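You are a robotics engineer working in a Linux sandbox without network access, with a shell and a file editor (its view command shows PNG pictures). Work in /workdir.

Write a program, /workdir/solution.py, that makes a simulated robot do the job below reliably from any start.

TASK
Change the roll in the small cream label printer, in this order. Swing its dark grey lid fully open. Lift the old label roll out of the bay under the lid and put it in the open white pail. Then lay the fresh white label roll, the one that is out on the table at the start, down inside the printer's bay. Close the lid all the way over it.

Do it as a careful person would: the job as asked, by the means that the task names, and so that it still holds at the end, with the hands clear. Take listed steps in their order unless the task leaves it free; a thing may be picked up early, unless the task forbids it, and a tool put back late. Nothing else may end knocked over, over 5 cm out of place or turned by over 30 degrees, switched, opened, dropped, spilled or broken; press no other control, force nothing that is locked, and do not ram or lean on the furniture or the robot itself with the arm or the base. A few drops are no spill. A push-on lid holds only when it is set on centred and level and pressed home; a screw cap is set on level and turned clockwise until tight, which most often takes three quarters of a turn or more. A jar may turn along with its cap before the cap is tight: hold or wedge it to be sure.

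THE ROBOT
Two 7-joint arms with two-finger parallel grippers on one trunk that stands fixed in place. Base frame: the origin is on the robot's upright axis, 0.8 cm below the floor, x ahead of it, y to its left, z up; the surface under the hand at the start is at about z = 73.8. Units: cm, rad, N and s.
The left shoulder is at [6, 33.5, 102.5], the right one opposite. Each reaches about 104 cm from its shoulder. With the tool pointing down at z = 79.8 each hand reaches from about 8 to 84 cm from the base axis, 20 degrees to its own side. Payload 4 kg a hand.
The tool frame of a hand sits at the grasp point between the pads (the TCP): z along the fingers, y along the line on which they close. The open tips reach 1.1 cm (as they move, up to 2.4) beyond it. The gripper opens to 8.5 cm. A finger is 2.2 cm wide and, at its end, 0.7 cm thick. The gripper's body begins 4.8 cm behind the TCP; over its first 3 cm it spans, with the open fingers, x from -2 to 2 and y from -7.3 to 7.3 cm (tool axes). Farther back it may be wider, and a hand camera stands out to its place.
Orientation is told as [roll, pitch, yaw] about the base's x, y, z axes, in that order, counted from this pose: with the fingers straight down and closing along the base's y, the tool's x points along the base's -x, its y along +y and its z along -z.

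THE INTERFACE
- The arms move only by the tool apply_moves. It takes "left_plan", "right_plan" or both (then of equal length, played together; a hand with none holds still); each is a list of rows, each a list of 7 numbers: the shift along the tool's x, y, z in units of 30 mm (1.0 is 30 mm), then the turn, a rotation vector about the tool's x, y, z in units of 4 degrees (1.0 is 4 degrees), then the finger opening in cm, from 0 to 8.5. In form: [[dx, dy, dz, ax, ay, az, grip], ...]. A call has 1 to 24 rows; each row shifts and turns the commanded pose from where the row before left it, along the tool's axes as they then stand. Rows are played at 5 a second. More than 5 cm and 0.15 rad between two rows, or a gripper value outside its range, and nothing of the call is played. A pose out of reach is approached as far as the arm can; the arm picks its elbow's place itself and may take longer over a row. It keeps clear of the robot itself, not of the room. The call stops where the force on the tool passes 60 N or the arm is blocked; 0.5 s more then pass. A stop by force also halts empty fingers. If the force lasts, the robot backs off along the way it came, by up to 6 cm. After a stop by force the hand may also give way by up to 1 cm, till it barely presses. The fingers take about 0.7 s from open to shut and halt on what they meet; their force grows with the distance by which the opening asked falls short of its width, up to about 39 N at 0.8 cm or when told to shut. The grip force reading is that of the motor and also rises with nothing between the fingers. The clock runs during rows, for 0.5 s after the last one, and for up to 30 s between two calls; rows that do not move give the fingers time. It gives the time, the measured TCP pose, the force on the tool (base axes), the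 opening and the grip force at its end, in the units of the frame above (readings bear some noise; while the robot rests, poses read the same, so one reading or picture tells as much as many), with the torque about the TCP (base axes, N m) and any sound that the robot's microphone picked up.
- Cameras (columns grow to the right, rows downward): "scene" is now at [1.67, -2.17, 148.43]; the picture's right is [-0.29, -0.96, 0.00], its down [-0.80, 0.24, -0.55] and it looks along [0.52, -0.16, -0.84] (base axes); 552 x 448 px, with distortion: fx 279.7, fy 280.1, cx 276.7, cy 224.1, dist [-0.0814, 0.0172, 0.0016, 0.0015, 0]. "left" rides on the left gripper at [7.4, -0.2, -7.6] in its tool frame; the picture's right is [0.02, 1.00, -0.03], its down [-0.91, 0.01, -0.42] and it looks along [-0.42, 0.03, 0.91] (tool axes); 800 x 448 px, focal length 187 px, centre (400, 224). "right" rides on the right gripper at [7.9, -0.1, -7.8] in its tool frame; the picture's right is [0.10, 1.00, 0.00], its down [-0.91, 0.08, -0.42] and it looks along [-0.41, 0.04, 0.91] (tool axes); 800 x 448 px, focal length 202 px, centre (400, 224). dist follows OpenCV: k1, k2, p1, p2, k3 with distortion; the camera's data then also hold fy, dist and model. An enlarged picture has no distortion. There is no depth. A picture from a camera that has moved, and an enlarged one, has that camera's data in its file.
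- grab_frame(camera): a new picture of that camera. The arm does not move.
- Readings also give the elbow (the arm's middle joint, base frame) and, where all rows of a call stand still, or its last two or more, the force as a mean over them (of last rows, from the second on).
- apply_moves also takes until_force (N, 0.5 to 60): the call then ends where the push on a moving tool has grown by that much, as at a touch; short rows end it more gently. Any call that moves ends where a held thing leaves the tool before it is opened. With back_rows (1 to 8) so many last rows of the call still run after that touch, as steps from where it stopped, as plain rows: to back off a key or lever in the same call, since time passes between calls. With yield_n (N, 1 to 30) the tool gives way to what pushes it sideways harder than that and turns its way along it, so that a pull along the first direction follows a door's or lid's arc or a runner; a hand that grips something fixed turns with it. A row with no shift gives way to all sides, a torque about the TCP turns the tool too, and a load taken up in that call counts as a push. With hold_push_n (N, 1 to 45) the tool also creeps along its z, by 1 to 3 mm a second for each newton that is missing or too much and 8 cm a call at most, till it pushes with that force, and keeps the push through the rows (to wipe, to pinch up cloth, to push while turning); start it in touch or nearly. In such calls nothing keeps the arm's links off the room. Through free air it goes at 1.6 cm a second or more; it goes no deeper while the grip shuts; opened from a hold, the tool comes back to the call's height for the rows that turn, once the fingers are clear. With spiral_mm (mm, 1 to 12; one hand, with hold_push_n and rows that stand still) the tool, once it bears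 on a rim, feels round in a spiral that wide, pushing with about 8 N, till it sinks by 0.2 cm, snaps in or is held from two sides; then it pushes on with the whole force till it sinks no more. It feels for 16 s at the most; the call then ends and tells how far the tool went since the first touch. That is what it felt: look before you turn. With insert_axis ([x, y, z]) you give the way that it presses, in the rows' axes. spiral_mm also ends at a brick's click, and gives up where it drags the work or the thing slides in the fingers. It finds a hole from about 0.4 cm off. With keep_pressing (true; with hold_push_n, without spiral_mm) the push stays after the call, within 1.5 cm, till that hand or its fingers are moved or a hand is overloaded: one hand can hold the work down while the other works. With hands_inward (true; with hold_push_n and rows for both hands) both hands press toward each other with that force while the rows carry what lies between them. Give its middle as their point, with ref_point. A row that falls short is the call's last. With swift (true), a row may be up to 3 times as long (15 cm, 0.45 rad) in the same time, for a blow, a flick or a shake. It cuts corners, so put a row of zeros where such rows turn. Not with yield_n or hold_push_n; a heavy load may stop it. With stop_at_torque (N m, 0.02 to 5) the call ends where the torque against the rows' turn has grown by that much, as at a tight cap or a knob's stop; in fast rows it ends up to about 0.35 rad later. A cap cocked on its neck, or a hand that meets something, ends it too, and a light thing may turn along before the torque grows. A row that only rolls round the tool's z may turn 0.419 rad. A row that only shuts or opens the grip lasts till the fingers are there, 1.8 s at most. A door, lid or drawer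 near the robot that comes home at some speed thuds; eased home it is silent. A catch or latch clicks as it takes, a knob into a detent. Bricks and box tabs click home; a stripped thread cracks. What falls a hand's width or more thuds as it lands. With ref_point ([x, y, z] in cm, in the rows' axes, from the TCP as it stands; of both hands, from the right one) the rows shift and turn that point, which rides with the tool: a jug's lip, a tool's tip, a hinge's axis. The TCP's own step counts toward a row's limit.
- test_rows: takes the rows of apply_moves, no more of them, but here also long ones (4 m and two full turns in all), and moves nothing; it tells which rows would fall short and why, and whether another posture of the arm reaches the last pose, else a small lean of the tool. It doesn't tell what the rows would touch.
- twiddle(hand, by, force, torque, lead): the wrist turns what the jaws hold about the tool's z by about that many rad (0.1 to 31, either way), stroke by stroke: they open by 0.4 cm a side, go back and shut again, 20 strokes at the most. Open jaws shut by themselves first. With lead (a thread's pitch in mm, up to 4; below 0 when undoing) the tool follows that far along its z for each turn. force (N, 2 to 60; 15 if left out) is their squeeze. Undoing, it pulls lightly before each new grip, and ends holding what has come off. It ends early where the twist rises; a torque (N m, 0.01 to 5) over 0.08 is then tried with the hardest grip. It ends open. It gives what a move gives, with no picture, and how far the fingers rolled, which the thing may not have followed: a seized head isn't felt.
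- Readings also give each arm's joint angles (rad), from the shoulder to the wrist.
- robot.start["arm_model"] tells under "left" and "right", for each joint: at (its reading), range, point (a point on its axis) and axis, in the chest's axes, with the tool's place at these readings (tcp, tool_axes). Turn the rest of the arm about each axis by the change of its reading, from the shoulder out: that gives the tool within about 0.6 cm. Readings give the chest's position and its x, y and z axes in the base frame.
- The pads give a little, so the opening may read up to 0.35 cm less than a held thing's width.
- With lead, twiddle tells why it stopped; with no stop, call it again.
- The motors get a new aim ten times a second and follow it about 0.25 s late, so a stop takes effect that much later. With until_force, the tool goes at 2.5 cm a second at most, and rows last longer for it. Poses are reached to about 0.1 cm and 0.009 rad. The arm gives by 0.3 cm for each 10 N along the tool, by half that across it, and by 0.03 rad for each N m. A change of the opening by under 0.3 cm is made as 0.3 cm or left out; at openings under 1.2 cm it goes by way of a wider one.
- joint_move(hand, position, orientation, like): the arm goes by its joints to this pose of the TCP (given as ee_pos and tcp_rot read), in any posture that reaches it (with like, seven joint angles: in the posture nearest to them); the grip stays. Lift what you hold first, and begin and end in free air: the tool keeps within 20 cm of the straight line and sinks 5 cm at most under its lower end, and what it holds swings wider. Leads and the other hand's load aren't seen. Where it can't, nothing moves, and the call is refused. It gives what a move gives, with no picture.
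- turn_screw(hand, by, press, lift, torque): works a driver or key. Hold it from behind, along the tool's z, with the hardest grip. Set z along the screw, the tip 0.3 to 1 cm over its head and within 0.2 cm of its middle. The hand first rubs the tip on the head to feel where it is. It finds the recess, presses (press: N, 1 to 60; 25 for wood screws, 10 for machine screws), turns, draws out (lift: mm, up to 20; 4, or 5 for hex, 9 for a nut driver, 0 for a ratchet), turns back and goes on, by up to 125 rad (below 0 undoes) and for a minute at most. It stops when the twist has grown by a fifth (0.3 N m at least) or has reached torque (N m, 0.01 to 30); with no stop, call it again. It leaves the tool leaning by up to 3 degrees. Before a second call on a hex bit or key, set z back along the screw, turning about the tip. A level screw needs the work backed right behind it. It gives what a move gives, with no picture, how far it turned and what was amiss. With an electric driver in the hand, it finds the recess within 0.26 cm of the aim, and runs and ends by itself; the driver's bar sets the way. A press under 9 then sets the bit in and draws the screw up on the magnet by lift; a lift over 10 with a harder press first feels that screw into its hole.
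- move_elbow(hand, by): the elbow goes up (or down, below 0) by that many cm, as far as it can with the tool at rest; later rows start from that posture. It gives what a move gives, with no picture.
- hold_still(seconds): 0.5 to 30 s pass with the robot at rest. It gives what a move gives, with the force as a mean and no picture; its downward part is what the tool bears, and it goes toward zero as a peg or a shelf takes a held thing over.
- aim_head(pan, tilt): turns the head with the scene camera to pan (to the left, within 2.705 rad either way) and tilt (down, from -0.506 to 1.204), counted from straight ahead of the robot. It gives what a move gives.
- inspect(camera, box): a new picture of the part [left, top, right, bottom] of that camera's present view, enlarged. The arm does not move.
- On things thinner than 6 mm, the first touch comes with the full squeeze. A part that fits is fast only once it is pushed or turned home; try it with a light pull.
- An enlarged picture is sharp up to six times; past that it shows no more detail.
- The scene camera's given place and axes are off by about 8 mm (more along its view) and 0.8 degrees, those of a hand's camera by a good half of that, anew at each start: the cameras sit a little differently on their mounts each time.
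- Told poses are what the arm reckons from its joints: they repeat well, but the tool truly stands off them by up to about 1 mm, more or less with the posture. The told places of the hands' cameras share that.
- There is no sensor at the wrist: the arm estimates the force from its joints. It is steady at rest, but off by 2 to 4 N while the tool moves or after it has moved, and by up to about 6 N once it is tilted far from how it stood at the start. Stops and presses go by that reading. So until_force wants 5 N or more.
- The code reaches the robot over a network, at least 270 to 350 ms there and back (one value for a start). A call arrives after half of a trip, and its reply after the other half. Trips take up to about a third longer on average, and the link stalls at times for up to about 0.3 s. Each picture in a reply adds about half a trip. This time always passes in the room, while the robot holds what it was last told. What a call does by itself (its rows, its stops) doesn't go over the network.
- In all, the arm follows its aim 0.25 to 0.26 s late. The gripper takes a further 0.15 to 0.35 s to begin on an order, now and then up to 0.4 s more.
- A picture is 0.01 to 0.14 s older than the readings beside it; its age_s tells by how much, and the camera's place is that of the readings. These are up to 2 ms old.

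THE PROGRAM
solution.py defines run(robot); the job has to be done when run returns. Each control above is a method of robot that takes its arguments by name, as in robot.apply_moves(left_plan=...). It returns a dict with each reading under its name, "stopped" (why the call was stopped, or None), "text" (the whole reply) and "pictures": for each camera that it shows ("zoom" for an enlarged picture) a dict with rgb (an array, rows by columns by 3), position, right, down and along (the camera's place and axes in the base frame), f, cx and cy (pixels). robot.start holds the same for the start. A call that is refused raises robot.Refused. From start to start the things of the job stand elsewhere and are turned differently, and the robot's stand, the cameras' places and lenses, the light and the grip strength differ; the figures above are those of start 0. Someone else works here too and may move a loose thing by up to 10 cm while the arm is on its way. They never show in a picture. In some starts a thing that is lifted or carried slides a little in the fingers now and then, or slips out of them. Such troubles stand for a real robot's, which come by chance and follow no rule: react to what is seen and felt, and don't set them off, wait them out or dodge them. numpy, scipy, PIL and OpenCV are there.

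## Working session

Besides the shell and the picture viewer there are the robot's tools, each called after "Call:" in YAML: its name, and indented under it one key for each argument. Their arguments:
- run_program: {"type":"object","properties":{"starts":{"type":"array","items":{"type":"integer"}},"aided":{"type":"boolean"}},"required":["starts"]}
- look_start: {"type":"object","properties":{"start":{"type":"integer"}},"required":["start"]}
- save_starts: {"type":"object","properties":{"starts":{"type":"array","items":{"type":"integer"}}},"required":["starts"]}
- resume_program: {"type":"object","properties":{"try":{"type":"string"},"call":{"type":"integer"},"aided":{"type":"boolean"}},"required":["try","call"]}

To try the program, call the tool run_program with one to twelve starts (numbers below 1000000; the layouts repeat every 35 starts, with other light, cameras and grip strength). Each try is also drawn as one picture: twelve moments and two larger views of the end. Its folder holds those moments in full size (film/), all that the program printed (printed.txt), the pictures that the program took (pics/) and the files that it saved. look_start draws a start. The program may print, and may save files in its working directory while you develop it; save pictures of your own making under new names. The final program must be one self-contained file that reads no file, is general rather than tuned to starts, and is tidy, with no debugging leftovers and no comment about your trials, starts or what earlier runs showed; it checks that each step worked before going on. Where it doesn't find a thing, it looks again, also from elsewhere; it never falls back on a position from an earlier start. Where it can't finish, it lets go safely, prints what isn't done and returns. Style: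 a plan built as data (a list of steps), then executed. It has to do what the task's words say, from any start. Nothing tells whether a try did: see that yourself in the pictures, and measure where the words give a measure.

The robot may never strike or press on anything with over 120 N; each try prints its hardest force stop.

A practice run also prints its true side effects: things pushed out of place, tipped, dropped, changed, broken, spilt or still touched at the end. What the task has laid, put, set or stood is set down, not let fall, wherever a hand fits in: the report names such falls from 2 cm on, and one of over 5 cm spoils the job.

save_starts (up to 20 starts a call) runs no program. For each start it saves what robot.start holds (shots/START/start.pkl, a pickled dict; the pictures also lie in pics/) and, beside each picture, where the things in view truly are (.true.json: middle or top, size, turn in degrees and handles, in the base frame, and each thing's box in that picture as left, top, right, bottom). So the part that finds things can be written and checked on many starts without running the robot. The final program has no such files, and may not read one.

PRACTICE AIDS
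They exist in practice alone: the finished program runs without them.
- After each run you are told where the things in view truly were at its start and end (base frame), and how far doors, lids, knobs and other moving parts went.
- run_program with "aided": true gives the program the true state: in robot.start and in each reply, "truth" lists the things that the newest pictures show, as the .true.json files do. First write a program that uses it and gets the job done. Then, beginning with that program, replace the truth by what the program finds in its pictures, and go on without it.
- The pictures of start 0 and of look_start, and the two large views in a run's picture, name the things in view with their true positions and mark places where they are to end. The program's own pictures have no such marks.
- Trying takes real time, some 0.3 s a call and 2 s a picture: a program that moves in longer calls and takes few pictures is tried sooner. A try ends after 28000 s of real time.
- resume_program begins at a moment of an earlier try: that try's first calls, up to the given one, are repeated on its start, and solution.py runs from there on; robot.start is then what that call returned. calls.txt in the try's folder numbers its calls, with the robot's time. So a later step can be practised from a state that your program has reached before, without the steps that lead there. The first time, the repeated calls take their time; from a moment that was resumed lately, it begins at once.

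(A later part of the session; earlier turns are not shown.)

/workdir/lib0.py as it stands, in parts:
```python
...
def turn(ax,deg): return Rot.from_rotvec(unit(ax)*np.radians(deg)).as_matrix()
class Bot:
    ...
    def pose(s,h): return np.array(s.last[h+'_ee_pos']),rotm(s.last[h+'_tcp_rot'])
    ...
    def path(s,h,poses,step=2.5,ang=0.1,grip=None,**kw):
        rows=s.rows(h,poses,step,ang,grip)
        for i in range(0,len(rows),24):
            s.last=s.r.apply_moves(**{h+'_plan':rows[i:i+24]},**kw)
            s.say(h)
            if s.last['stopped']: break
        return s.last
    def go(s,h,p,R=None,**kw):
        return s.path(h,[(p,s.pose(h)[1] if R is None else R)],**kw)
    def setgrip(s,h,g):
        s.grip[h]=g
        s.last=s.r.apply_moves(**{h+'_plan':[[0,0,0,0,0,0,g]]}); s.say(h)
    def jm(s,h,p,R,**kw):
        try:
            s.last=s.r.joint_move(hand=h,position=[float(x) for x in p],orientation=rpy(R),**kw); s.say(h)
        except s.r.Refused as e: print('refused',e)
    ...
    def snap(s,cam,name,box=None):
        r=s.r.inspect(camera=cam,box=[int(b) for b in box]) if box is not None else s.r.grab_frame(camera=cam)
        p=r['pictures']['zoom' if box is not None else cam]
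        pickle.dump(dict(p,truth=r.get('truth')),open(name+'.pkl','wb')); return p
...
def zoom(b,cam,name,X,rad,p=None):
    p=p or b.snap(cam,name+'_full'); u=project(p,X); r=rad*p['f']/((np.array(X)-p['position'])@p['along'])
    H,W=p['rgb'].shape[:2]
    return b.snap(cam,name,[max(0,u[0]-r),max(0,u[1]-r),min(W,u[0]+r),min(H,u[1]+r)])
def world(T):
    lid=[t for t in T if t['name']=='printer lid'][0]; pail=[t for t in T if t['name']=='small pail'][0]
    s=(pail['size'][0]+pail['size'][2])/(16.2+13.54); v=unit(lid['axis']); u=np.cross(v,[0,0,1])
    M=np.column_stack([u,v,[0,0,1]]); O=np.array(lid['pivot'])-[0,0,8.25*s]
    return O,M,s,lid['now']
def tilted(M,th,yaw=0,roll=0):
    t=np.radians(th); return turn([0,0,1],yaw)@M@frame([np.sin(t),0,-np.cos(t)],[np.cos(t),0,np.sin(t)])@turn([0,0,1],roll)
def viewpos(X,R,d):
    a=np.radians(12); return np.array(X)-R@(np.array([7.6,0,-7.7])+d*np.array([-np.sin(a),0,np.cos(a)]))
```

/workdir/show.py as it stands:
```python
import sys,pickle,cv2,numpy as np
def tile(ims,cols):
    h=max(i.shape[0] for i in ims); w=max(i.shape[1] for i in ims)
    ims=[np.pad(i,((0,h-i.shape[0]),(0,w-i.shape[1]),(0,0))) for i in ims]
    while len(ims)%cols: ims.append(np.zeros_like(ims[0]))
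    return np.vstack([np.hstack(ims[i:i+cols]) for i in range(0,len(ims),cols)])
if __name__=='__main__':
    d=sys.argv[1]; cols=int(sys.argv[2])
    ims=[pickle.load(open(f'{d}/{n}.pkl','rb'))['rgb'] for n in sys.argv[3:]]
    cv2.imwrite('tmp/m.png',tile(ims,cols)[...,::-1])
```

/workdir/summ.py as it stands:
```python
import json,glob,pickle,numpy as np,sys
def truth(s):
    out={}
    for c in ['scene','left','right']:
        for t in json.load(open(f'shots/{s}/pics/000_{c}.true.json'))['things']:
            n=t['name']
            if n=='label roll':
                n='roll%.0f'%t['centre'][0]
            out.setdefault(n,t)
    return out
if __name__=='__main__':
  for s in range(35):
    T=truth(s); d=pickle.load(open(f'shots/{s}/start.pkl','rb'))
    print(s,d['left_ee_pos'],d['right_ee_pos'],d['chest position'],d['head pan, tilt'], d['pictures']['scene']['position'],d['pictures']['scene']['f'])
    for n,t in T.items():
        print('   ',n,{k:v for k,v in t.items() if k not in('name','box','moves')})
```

View /workdir/tmp/m.png

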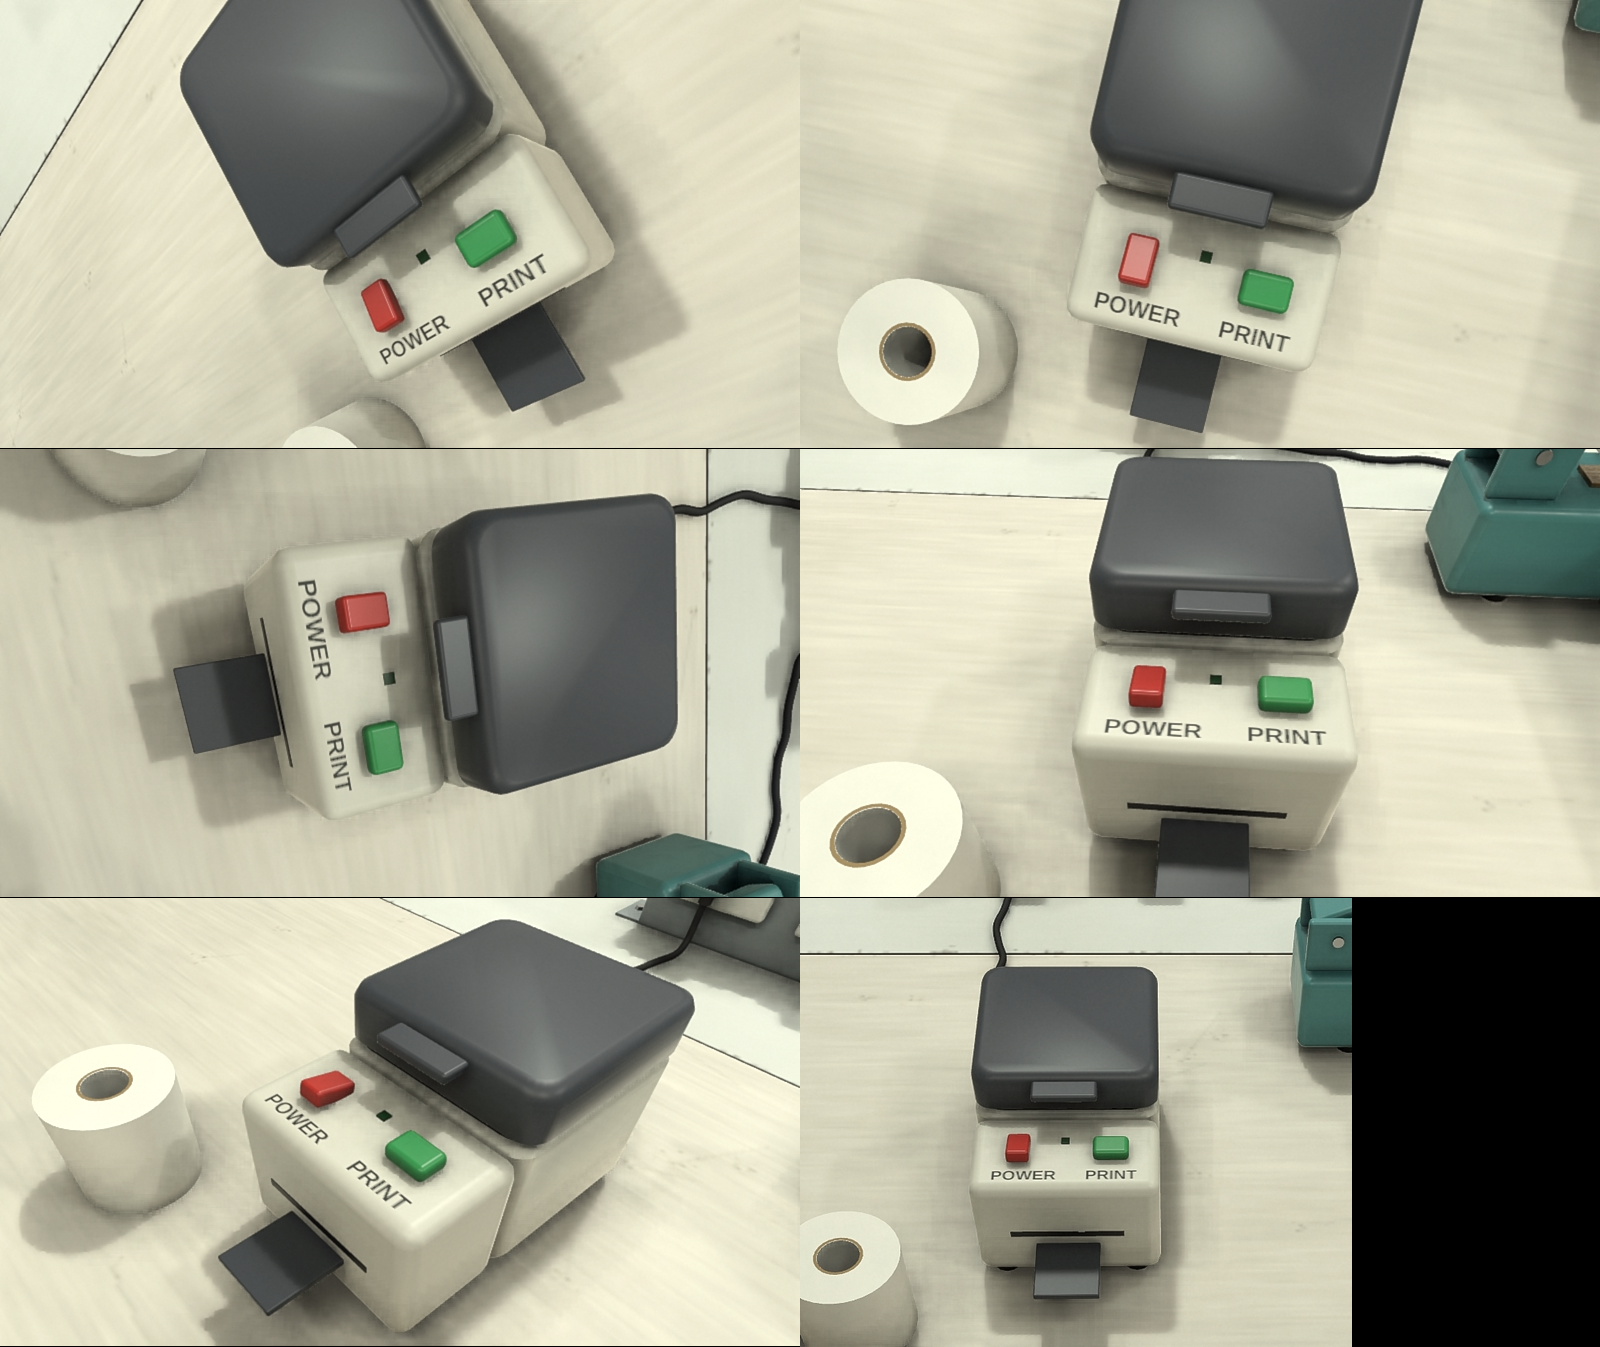

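```bash
cd /workdir; cat > geofit.py <<'E'
import numpy as np,cv2,pickle,sys,json
from scipy.ndimage import map_coordinates
from scipy.optimize import least_squares
from scipy.spatial.transform import Rotation as Rot
from lib0 import world,turn
from summ import truth
from show import tile
def block(lo,hi,corner=0.,top=0.):
    lo,hi=np.array(lo,float),np.array(hi,float); c=(lo+hi)/2; h=(hi-lo)/2; out=[]
    for k in range(4):
        sg=np.array([[1,1],[-1,1],[-1,-1],[1,-1]][k])
        for a in np.radians(90*k+np.linspace(0,90,5)):
            d=np.array([np.cos(a),np.sin(a)]); m=c[:2]+sg*(h[:2]-corner)
            out.append([*(m+corner*d),lo[2]])
            for b in np.radians([0,30,60,90]): out.append([*(m+(corner-top+top*np.cos(b))*d),hi[2]-top+top*np.sin(b)])
    return np.array(out)
G0=dict(lu0=-11.7,lu1=0.,lv=5.72,lw0=8.25,lw1=11.95,lc=1.2,lt=.8,tu=-13.,tv=2.,tw0=10.7,tw1=11.2,su=1.,sv=.7,sw=.35,ku=.75,kv=1.1,kw=.35,eu=-13.9,eh=.25,ew=8.1,ou=-18.2,ov=3.8,ow0=3.3,ow1=3.65,yu=-22.05,yv=2.2,yw0=2.4,yw1=2.6,scu=-14.65,scv=2.78,scw=8.35,kcu=-14.7,kcv=-2.78,kcw=8.35)
def shapes(g):
    return dict(lid=block([g['lu0'],-g['lv'],g['lw0']],[g['lu1'],g['lv'],g['lw1']],g['lc'],g['lt']),
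      tab=block([g['tu'],-g['tv'],g['tw0']],[g['lu0']+.1,g['tv'],g['tw1']],.15,.1),
      switch=block([-g['su'],-g['sv'],-g['sw']],[g['su'],g['sv'],g['sw']],.25,.2)@turn([0,1,0],12).T+[g['scu'],g['scv'],g['scw']],
      key=block([-g['ku'],-g['kv'],-g['kw']],[g['ku'],g['kv'],g['kw']],.3,.25)+[g['kcu'],g['kcv'],g['kcw']],
      led=block([g['eu']-g['eh'],-g['eh'],g['ew']-.05],[g['eu']+g['eh'],g['eh'],g['ew']]),
      slot=block([g['ou'],-g['ov'],g['ow0']],[g['ou']+.03,g['ov'],g['ow1']]),
      tray=block([g['yu'],-g['yv'],g['yw0']],[g['ou']+.03,g['yv'],g['yw1']]),
      front=block([g['ou'],-5.7,.3],[-12,5.7,8.05],1,.8))
def place(S,q):
    out={}; R=turn([0,0,1],q[3])
    for k,P in S.items():
        if k in('lid','tab'): P=(P-[0,0,8.25])@turn([0,1,0],q[5]).T+[0,0,8.25]
        out[k]=q[:3]+q[4]*P@R.T
    return out
class V:
    def __init__(s,p,cam):
        s.p=p; s.cam=cam; s.A=np.array([p['right'],p['down'],p['along']]); s.g=cv2.GaussianBlur(p['rgb'].min(2).astype(np.float32),(0,0),1.)
    def proj(s,X,e):
        d=((X-s.p['position'])@s.A.T-e[:3])@Rot.from_rotvec(np.radians(e[3:])).as_matrix()
        return d[...,:2]/d[...,2:]*s.p['f']+[s.p['cx'],s.p['cy']]
def blobs(v):
    L=np.log(cv2.GaussianBlur(v.p['rgb'].astype(np.float32),(0,0),1)+10); L-=np.median(L,(0,1)); out=[]
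    for m in (L[...,0]-np.maximum(L[...,1],L[...,2]),L[...,1]-np.maximum(L[...,0],L[...,2])):
        n,lab,st,c=cv2.connectedComponentsWithStats((m>.3).astype(np.uint8)); out.append([c[i] for i in range(1,n) if st[i,4]>80])
    return out
def match(v,W,e,rng,px):
    U={k:v.proj(P,e) for k,P in W.items()}; H={k:cv2.convexHull(u.astype(np.float32),returnPoints=False)[:,0] for k,u in U.items()}; res=[]
    for k in W:
        if k=='front': continue
        i=H[k]; j=np.roll(i,-1); d=U[k][j]-U[k][i]; l=np.linalg.norm(d,axis=1); c=np.r_[0,np.cumsum(l)]
        at=np.arange(1.5,c[-1],3 if k!='lid' else 6); n=np.searchsorted(c,at)-1; t=((at-c[n])/l[n])[:,None]
        i,j=i[n],j[n]; u=U[k][i]*(1-t)+U[k][j]*t; N=np.c_[d[n,1],-d[n,0]]/l[n,None]; N*=np.sign(((u-u.mean(0))*N).sum())
        ok=(u>8).all(1)&(u<np.array(v.g.shape[::-1])-8).all(1)
        for o in {'lid':['tab'],'tab':[]}.get(k,['lid','tab']):
            ok&=np.array([cv2.pointPolygonTest(U[o][H[o]].astype(np.float32),tuple(map(float,x)),True)<-1 for x in u])
        if k in('slot','tray'):
            nrm=W['front'].mean(0)-W['slot'].mean(0); nrm[2]=0; nrm/=np.linalg.norm(nrm)
            if (W['slot'].mean(0)-v.p['position'])@nrm<3: ok&=np.array([cv2.pointPolygonTest(U['front'][H['front']].astype(np.float32),tuple(map(float,x)),True)<-4 for x in u])
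        r=max(3,rng*px); o=np.arange(-r,r+.01,.25); X=u[:,None]+o[None,:,None]*N[:,None]
        f=lambda X:map_coordinates(v.g,[X[...,1],X[...,0]],order=1,mode='nearest')
        gr=f(X+N[:,None])-f(X-N[:,None])
        if k=='tab': gr=abs(gr)
        b=(gr*np.exp(-.5*(o/r)**2)).argmax(1); ok&=gr[np.arange(len(b)),b]>5
        res.append((k,i[ok],j[ok],t[ok],(u+o[b,None]*N)[ok],N[ok]))
    return res
if __name__=='__main__':
    runs=[]
    for st in (14,2,6):
        O,M,s,a=world(list(truth(st).values())); q=np.r_[O,np.degrees(np.arctan2(M[1,0],M[0,0])),s,a]
        vs=[V(pickle.load(open(f'runs/004_start{st}/{n}.pkl','rb')),c) for n,c in [('s0',0)]+[(f'left{i}',1) for i in range(5)]+[(f'right{i}',2) for i in range(5)] if not(n=='right4' and st!=2)]
        E=np.zeros((3,6)); W=place(shapes(G0),q); C=np.array([W['switch'].mean(0),W['key'].mean(0)])
        obs=[np.array([min(bl,key=lambda c:np.linalg.norm(c-u)) if bl else u for bl,u in zip(blobs(v),v.proj(C,E[0]))]) for v in vs]
        E=least_squares(lambda x:np.r_[np.concatenate([(v.proj(C,x.reshape(3,6)[v.cam])-o).ravel()/2 for v,o in zip(vs,obs)]),x/.5],E.ravel(),loss='soft_l1').x.reshape(3,6)
        runs.append([vs,q.copy(),q,E])
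    keys=list(G0); g0=np.array([G0[k] for k in keys]); x=np.r_[g0,np.concatenate([np.r_[r[2],r[3].ravel()] for r in runs])]; ng=len(g0)
    def un(x): return shapes(dict(zip(keys,x[:ng]))),[(y[:6],y[6:].reshape(3,6)) for y in x[ng:].reshape(-1,24)]
    for rng in (.7,.5,.4,.3,.2,.15,.1):
        S,ps=un(x); Ms=[[match(v,place(S,q),E[v.cam],rng,20) for v in r[0]] for r,(q,E) in zip(runs,ps)]
        def f(x):
            S,ps=un(x); out=[(x[:ng]-g0)/np.array([.02 if k[1]=='c' and k!='lc' else .3 for k in keys])]
            for r,(q,E),ms in zip(runs,ps,Ms):
                W=place(S,q); out+=[(q-r[1])/[.02,.02,.02,.3,.002,.03],E.ravel()/.5]
                for v,m in zip(r[0],ms):
                    X=np.vstack([W[k][i]*(1-t)+W[k][j]*t for k,i,j,t,u,N in m]); e=((v.proj(X,E[v.cam])-np.vstack([a[4] for a in m]))*np.vstack([a[5] for a in m])).sum(1)
                    c=rng*7; out.append(np.sign(e)*c*np.sqrt(np.log1p((e/c)**2))/2)
            return np.concatenate(out)
        r=least_squares(f,x,max_nfev=6); x=r.x; print(rng,r.cost,len(r.fun))
    print({k:round(float(a),2) for k,a in zip(keys,x)}); S,ps=un(x); ims=[]
    for r,(q,E) in zip(runs,ps):
        print((q-r[1]).round(3)); print(E.round(2))
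        for v in r[0]:
            im=v.p['rgb'].copy()
            for k,P in place(S,q).items(): cv2.polylines(im,[(cv2.convexHull(v.proj(P,E[v.cam]).astype(np.float32))*16).astype(np.int32)],True,(255,0,255),1,cv2.LINE_AA,4)
            ims.append(im[:,130:700])
    cv2.imwrite('tmp/m.png',tile([ims[i] for i in (6,8,9,20,26,30)],3)[...,::-1])
E
time python3 geofit.py
```

```text
0.7 13607.405071343906 12559
0.5 5209.965245966005 12762
0.4 3175.124017372894 12648
0.3 2029.0365993970918 12573
0.2 1130.8179174281554 12429
0.15 756.6108412947931 12322
0.1 563.1306048224844 12311
{'lu0': -11.35, 'lu1': 1.66, 'lv': 5.77, 'lw0': 8.36, 'lw1': 11.44, 'lc': 1.49, 'lt': 1.65, 'tu': -12.63, 'tv': 1.89, 'tw0': 10.46, 'tw1': 10.54, 'su': 1.09, 'sv': 0.68, 'sw': 0.34, 'ku': 0.77, 'kv': 1.07, 'kw': 0.31, 'eu': -13.83, 'eh': 0.24, 'ew': 8.12, 'ou': -17.83, 'ov': 5.3, 'ow0': 3.94, 'ow1': 4.35, 'yu': -22.06, 'yv': 1.98, 'yw0': 3.06, 'yw1': 3.3, 'scu': -14.64, 'scv': 2.79, 'scw': 8.37, 'kcu': -14.7, 'kcv': -2.78, 'kcw': 8.39}
[ 0.043 -0.019  0.052  0.251 -0.001 -0.022]
[[ 0.27  0.42  0.6  -0.13  0.63 -1.11]
 [-0.33  0.4  -1.22 -0.05  0.2   0.08]
 [-0.42 -0.04  0.51 -0.29 -0.14 -0.23]]
[-0.005 -0.011  0.011 -0.063  0.003  0.01 ]
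[[-0.46 -0.08  0.74  0.24 -0.63 -0.71]
 [-0.27 -0.02  0.18 -0.3   0.75 -0.58]
 [-0.48 -0.45 -0.33 -0.02  0.41 -0.62]]
[-0.013  0.02  -0.016 -0.133 -0.     0.008]
[[-0.07 -0.12 -0.21 -0.46 -0.24  0.28]
 [ 0.22 -0.35  0.17 -0.07  0.24  0.39]
 [-0.04  0.35 -0.12 -0.04  0.64  0.45]]
real	0m36.447s
user	0m44.112s
sys	0m0.438s
```

View /workdir/tmp/m.png

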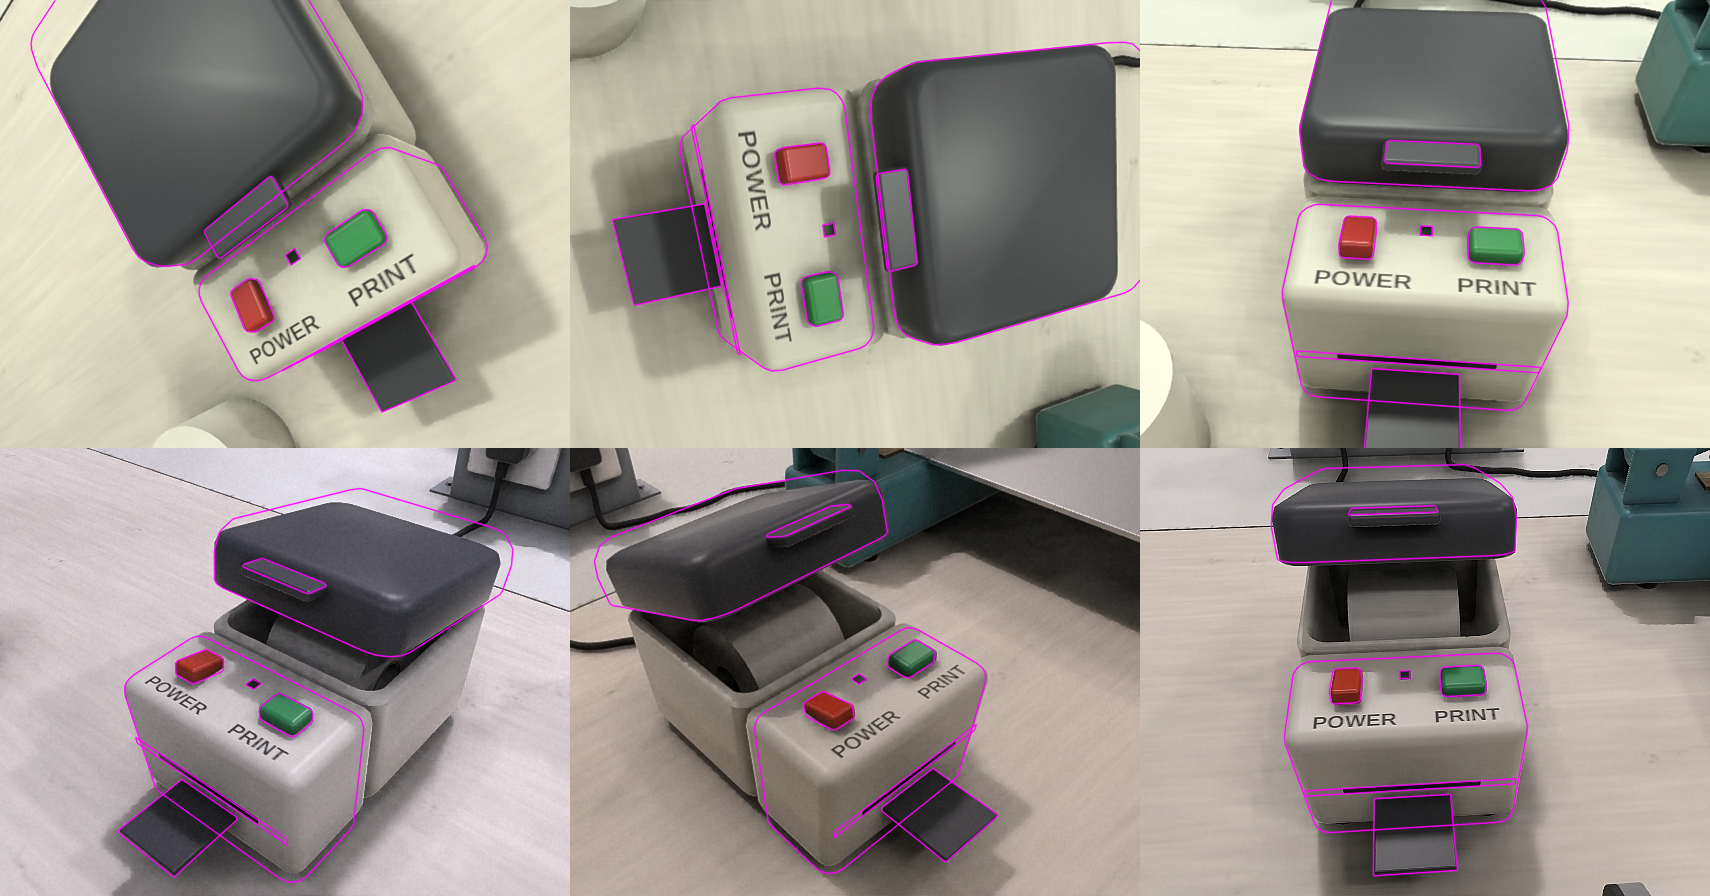

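```bash
cd /workdir; python3 - <<'E'
import re
s=open('geofit.py').read()
s=s.replace("def shapes(g):","G0.update(lu0=-11.35,lu1=0.,lw0=8.3,lw1=11.2,lc=1.3,lt=.6,tu=-12.65,tv=1.95,tw0=10.05,tw1=10.55,ou=-17.85,ov=3.5,ow0=3.94,ow1=4.35,yv=2.,yw0=3.06,yw1=3.3)\ndef shapes(g):").replace("(.7,.5,.4,.3,.2,.15,.1)","(.35,.25,.2,.15,.1,.1)")
open('geofit.py','w').write(s)
E
python3 geofit.py | grep -v '^ *\[\[\| \['
```

```text
0.35 2541.0662952701305 12676
0.25 1278.012390659391 12898
0.2 944.9248329141401 12869
0.15 654.6531272111641 12808
0.1 481.3734818375463 12803
0.1 477.60059401749356 12799
{'lu0': -11.31, 'lu1': -0.09, 'lv': 5.69, 'lw0': 8.4, 'lw1': 10.75, 'lc': 1.27, 'lt': 0.5, 'tu': -12.55, 'tv': 1.9, 'tw0': 10.03, 'tw1': 10.52, 'su': 1.09, 'sv': 0.68, 'sw': 0.34, 'ku': 0.77, 'kv': 1.07, 'kw': 0.31, 'eu': -13.83, 'eh': 0.24, 'ew': 8.12, 'ou': -17.85, 'ov': 3.48, 'ow0': 3.95, 'ow1': 4.35, 'yu': -22.08, 'yv': 1.98, 'yw0': 3.07, 'yw1': 3.31, 'scu': -14.63, 'scv': 2.79, 'scw': 8.38, 'kcu': -14.7, 'kcv': -2.79, 'kcw': 8.4}
[ 0.037 -0.02   0.044  0.223 -0.001 -0.008]
[-0.018 -0.012  0.002 -0.127  0.004 -0.006]
[ 0.003  0.025  0.008 -0.18  -0.001  0.008]
```

View /workdir/tmp/m.png

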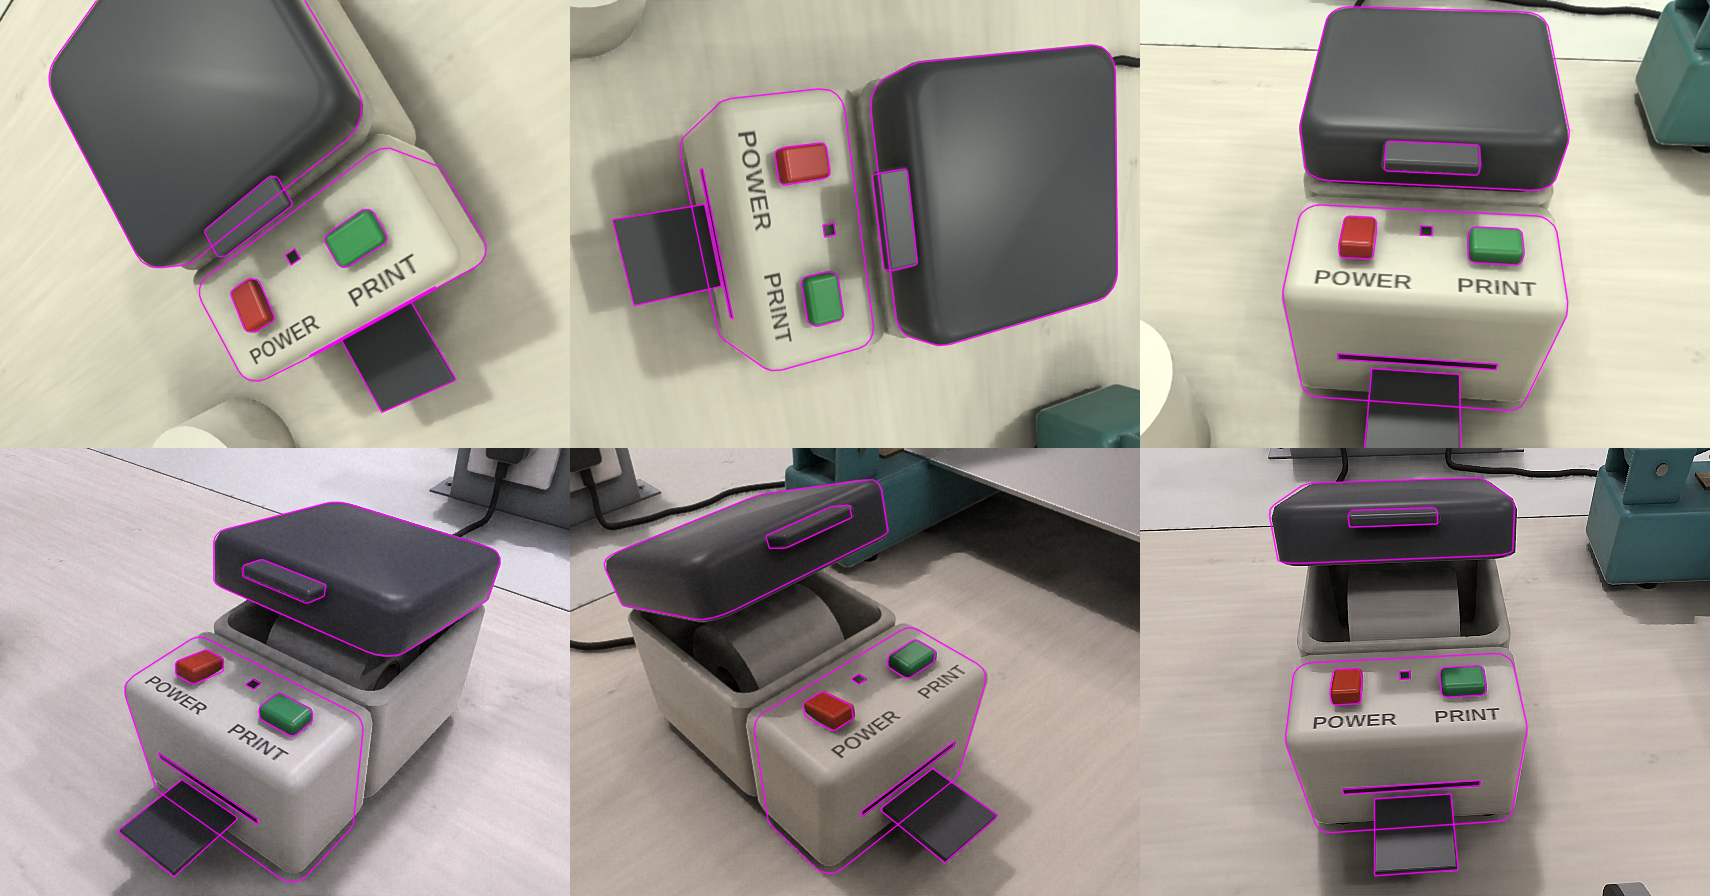

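```bash
cd /workdir; cat >> lib0.py <<'E'
SH={'left':np.array([6,33.5,102.5]),'right':np.array([6,-33.5,102.5])}
def reach(w): return 1.1+np.sqrt(5.749**2-(3.7-(8.54-w)/2)**2)-4.4
def like(h,p,R):
    w=np.array(p)-31*R[:,2]-SH[h]; az=np.arctan2(w[1],w[0]); yaw=np.arctan2(R[0,1],-R[1,1]); sg=-1 if h=='left' else 1
    return [float(x) for x in(sg*az,0.55,0,1.4,0,0.9,sg*(yaw-az))]
def fly(b,h,p,R): b.jm(h,p,R,like=like(h,p,R))
def lean(h,X,M,lo):
    for th in range(lo,70):
        if np.linalg.norm(X-33*tilted(M,th)[:,2]-SH[h])<70: break
    return th
def say2(s,h):
    L=s.last; print(round(L['t']),h[0],np.round(L[h+'_ee_pos'],1),'F',L[h+'_ft_force'],'w',L[h+'_grip_width'],L[h+'_grip_force'],'q',np.round(L[h+'_joint angles'],1),L['stopped'] or '',*[l for l in L['text'].split('\n') if not l.startswith(('t:','left','right','chest','head'))])
Bot.say=say2
E
cat > body.py <<'E'
def run(robot):
    b=Bot(robot)
    O,M,s,a=world(robot.start['truth']); P=lambda *x:O+s*M@np.array(x,float)
    I=np.eye(3)
    park={'left':np.array([52,52,115.]),'right':np.array([52,-52,115.])}
    for h in park: fly(b,h,park[h],tilted(I,10))
    b.last=robot.aim_head(pan=0,tilt=0.95)
    def state(n):
        zoom(b,'scene',n,P(-8,0,11),16); T=pickle.load(open(n+'_full.pkl','rb'))['truth']
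        print(n,[(t['pivot'],t['now']) for t in T if t['name']=='printer lid'])
    h='right'
    def pinch(al,th,side,off=0):
        R=tilted(M,th); L=M@turn([0,1,0],al)
        X=P(0,0,8.25)+L@np.array([-11.3*s-0.75-off,0,2.03*s])
        return X-R@np.array([side*0.7,0,reach(3.8*s)-0.4]),R
    def swing(a0,a1,side,t0,t1):
        p,R=pinch(a0,t0,side); b.go(h,p+[0,0,2.5]-1.5*M[:,0],R,grip=3.8*s+1.4); b.go(h,p,R,step=.5); b.setgrip(h,3.8*s-.5)
        zoom(b,h,f'pinch{int(a0)}',p+R[:,2]*2,5)
        n=int(abs(a1-a0)/2.5); ps=[pinch(al,th,side) for al,th in zip(np.linspace(a0,a1,n),np.linspace(t0,t1,n))][1:]
        for k in range(0,len(ps),7): b.path(h,ps[k:k+7])
        zoom(b,h,f'pinchend{int(a1)}',ps[-1][0]+ps[-1][1][:,2]*2,5)
        b.setgrip(h,3.8*s+1.4); p,R=b.pose(h); b.go(h,p-2*R[:,2]+[0,0,1])
    p,R=pinch(a,30,1); fly(b,h,p+[-6,0,14],R)
    swing(a,55,1,30,35); state('s1')
    swing(55,105,-1,35,lean(h,P(5.2,0,19.5),M,30)); state('s2')
    for i,(th,yaw,roll) in enumerate([(30,0,0),(40,30,0)]):
        R=tilted(M,th,yaw,roll); X=P(-6,0,7)
        b.go(h,viewpos(X,R,27),R,step=4,ang=.14,grip=8.5)
        zoom(b,h,f'{h}{i}',X,13)
    th=lean(h,P(-6.4,0,5),M,20); R=tilted(M,th); p=P(-6.41,0,4.92)-R[:,2]*1.8
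    b.go(h,p+[0,0,9],R,grip=6.17*s+1.2); b.go(h,p,R,until_force=10); b.setgrip(h,6.17*s-1); b.snap(h,'hold')
    b.go(h,p+[-1,0,12],R,step=1);b.go(h,p+[-15,-25,22],R); state('s3')
    h='left'
    for i,(th,yaw,roll) in enumerate([(25,0,0),(40,-50,0)]):
        R=tilted(M,th,yaw,roll); X=P(-6,0,7)
        fly(b,h,viewpos(X,R,29),R)
        zoom(b,h,f'{h}{i}',X,10)
E
cat lib0.py body.py > solution.py
```

```text
(no output)
```

Call:
run_program:
  starts: [14]
  aided: true

```text
start 14: the program ran to its end; ended at 93 s after 52 calls; force stops 0; side effects: label roll is still touched; picture: runs/005_start14/film.png
truly, at the start (base frame, cm): printer lid middle [71.4, 9.1, 92.1], turned to -0.0 degrees (shut 0.0, open 105.0); small pail middle [33.6, -7.5, 88.6], turned 170.0 degrees; label roll middle [54.4, 22.2, 84.6], turned 78.0 degrees; printer switch middle [61.9, 11.6, 90.2], turned to -12.0 degrees (shut -12.0, open 12.0); print key middle [62.1, 5.7, 90.3], slid to -0.0 (shut 0.0, open 0.3); label printer middle [65.8, 8.8, 85.6], turned -87.0 degrees
truly, at the end (base frame, cm): printer lid middle [81.3, 9.6, 95.7], turned to 104.5 degrees (shut 0.0, open 105.0); label roll middle [56.4, -16.0, 108.1], turned 4.0 degrees; small pail middle [33.6, -7.5, 88.6], turned 170.0 degrees; label roll middle [54.4, 22.2, 84.6], turned 78.0 degrees; printer roll bay top [71.6, 9.1, 82.8], turned -87.0 degrees; printer switch middle [62.1, 11.6, 90.2], turned to -12.0 degrees (shut -12.0, open 12.0); print key middle [62.4, 5.7, 90.3], slid to -0.0 (shut 0.0, open 0.3); label printer middle [66.0, 8.8, 85.6], turned -87.0 degrees; label printer cord middle [92.5, 14.2, 82.1]; sealer arm middle [87.7, -35.5, 101.8], turned to -22.0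 degrees (shut -22.0, open 0.0); bag sealer middle [71.0, -35.5, 87.0], turned -87.0 degrees
truly, parts that move: printer lid turns from 0 (shut) to 105 (open) degrees: -0 at the start, -0 to 104.8 on the way, 104.5 at the end; printer switch turns from -12 (shut) to 12 (open) degrees: -12 at the start, -12 to -12 on the way, -12 at the end; print key slides from 0 (shut) to 3 (open) mm: -0 at the start, -0 to -0 on the way, -0 at the end; sealer arm turns from -22 (shut) to 0 (open) degrees: -22 at the start, -22 to -22 on the way, -22 at the end
, -2.0, -2.9] w 4.24 68.8 q [ 0.9  0.8  0.2  1.1  0.3  0.9 -0.8] 
32 r [ 67.    8.8 100.8] F [-4.2, -2.1, -1.2] w 4.24 66.1 q [ 0.8  0.8  0.2  1.   0.3  0.9 -0.8] 
34 r [ 70.3   9.  103.1] F [-4.6, -2.5, 2.2] w 4.24 65.7 q [ 0.8  0.8  0.2  0.8  0.3  1.  -0.8] 
38 r [ 70.4   9.  103.1] F [-0.6, -1.6, 1.4] w 5.45 0.1 q [ 0.8  0.8  0.2  0.8  0.3  1.  -0.8] 
39 r [ 69.3   9.1 105.6] F [-1.1, -1.6, 0.6] w 5.45 0.1 q [ 0.8  0.8  0.2  0.8  0.3  1.  -0.7] 
s1 [([77.7, 9.3, 90.1], 55.0)]
41 r [ 70.    9.  106.2] F [-1.9, 0.4, 0.0] w 5.45 0.1 q [ 0.8  0.8  0.2  0.7  0.3  1.1 -0.7] 
43 r [ 71.6   9.1 103.7] F [-2.4, -2.5, 2.1] w 5.45 0.0 q [ 0.8  0.9  0.2  0.8  0.3  1.1 -0.7] 
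45 r [ 71.6   9.  103.7] F [-2.5, -2.8, 1.9] w 4.24 66.4 q [ 0.8  0.9  0.2  0.8  0.3  1.1 -0.7] 
48 r [ 75.2   9.2 104.8] F [-3.6, -2.7, -0.1] w 4.24 67.1 q [ 0.8  0.9  0.2  0.7  0.3  1.  -0.7] 
50 r [ 79.3   9.4 104.6] F [-6.7, -3.8, 0.8] w 4.24 67.8 q [ 0.7  1.   0.2  0.6  0.3  0.9 -0.7] 
52 r [ 82.    9.5 103.6] F [-5.1, -4.2, -2.5] w 4.24 67.1 q [ 0.7  1.   0.3  0.6  0.3  0.8 -0.8] 
55 r [ 82.1   9.6 103.6] F [-1.1, -1.2, 3.5] w 5.45 0.1 q [ 0.8  1.   0.3  0.7  0.4  0.8 -0.8] 
56 r [ 80.6   9.6 106.1] F [-1.8, -1.1, -0.3] w 5.45 0.0 q [ 0.8  0.9  0.3  0.7  0.4  0.8 -0.8] 
s2 [([77.9, 9.4, 90.1], 104.3)]
60 r [ 60.1   8.5 104. ] F [-2.7, -1.7, 1.1] w 8.53 0.1 q [ 0.9  0.6  0.2  1.1  0.3  1.  -0.8] 
62 r [ 59.8   1.9 101.8] F [-2.9, 0.8, 0.6] w 8.53 0.1 q [ 0.4  0.4 -0.2  1.7  0.3  0.4 -0.2] 
66 r [70.1  9.  97.3] F [-1.7, -0.2, -0.2] w 7.84 0.1 q [ 0.7  1.1  0.   0.4  0.2  1.4 -0.6] 
71 r [70.3  9.  88.8] F [-2.2, -0.3, 2.9] w 7.75 0.0 q [ 0.7  1.1  0.   0.7  0.2  1.1 -0.7] stopped in row 4 (right hand): the force on the tool changed by as much as was asked; the commanded pose now lies on the row's line, as far along as the tool got stopped in row 4 (right hand): the force on the tool changed by as much as was asked; the commanded pose now lies on the row's line, as far along as the tool got
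72 r [70.2  9.  88.7] F [-2.7, -0.3, 0.9] w 6.6 81.2 q [ 0.7  1.1  0.   0.7  0.2  1.1 -0.7] 
76 r [ 69.1   9.  100.3] F [-0.8, -0.4, -2.9] w 6.6 81.0 q [ 0.7  1.   0.   0.4  0.2  1.4 -0.6] 
80 r [ 55.4 -16.  110.3] F [0.0, -0.3, -2.4] w 6.56 80.5 q [ 0.4  0.3  0.   1.4  0.1  1.1 -0.4] 
s3 [([77.9, 9.4, 90.1], 104.5)]
85 l [ 61.1   8.6 106.8] F [1.5, 0.4, -0.2] w 8.53 0.0 q [ 0.6  0.4  0.1  1.3  0.2  1.  -0.6] 
92 l [ 61.5  19.8 103.6] F [0.3, 0.3, -1.2] w 8.53 0.1 q [-0.3  0.4 -0.4  1.7 -0.6  0.7  1.2]
```

```bash
cd /workdir; python3 show.py runs/005_start14 2 pinch0 right0 right1 hold left0 left1; head -9 runs/005_start14/printed.txt
```

```text
8 l [ 52.  52. 115.] F [1.0, -1.7, -0.3] w 8.53 0.1 q [-0.6  0.3 -0.2  1.1  0.   1.5  0.4] 
15 r [ 52. -52. 115.] F [1.0, 0.5, 0.0] w 8.53 0.1 q [-0.6  0.3 -0.2  1.1  0.   1.5  0.4] 
21 r [ 57.3   8.8 107.5] F [-1.9, -0.6, 3.1] w 8.53 0.0 q [ 0.9  0.6  0.2  1.1  0.3  1.1 -0.9] 
23 r [61.7  8.7 96. ] F [-3.4, -0.9, 1.6] w 5.45 0.1 q [ 0.9  0.7  0.2  1.2  0.3  0.8 -0.9] 
25 r [63.3  8.7 93.6] F [-0.6, 0.6, 1.5] w 5.45 0.1 q [ 0.9  0.8  0.2  1.2  0.3  0.8 -0.9] 
27 r [63.3  8.7 93.6] F [-1.2, 0.4, 1.8] w 4.24 66.8 q [ 0.9  0.8  0.2  1.2  0.3  0.8 -0.9] 
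30 r [64.5  8.8 97.3] F [-3.1, -2.0, -2.9] w 4.24 68.8 q [ 0.9  0.8  0.2  1.1  0.3  0.9 -0.8] 
32 r [ 67.    8.8 100.8] F [-4.2, -2.1, -1.2] w 4.24 66.1 q [ 0.8  0.8  0.2  1.   0.3  0.9 -0.8] 
34 r [ 70.3   9.  103.1] F [-4.6, -2.5, 2.2] w 4.24 65.7 q [ 0.8  0.8  0.2  0.8  0.3  1.  -0.8] 
```

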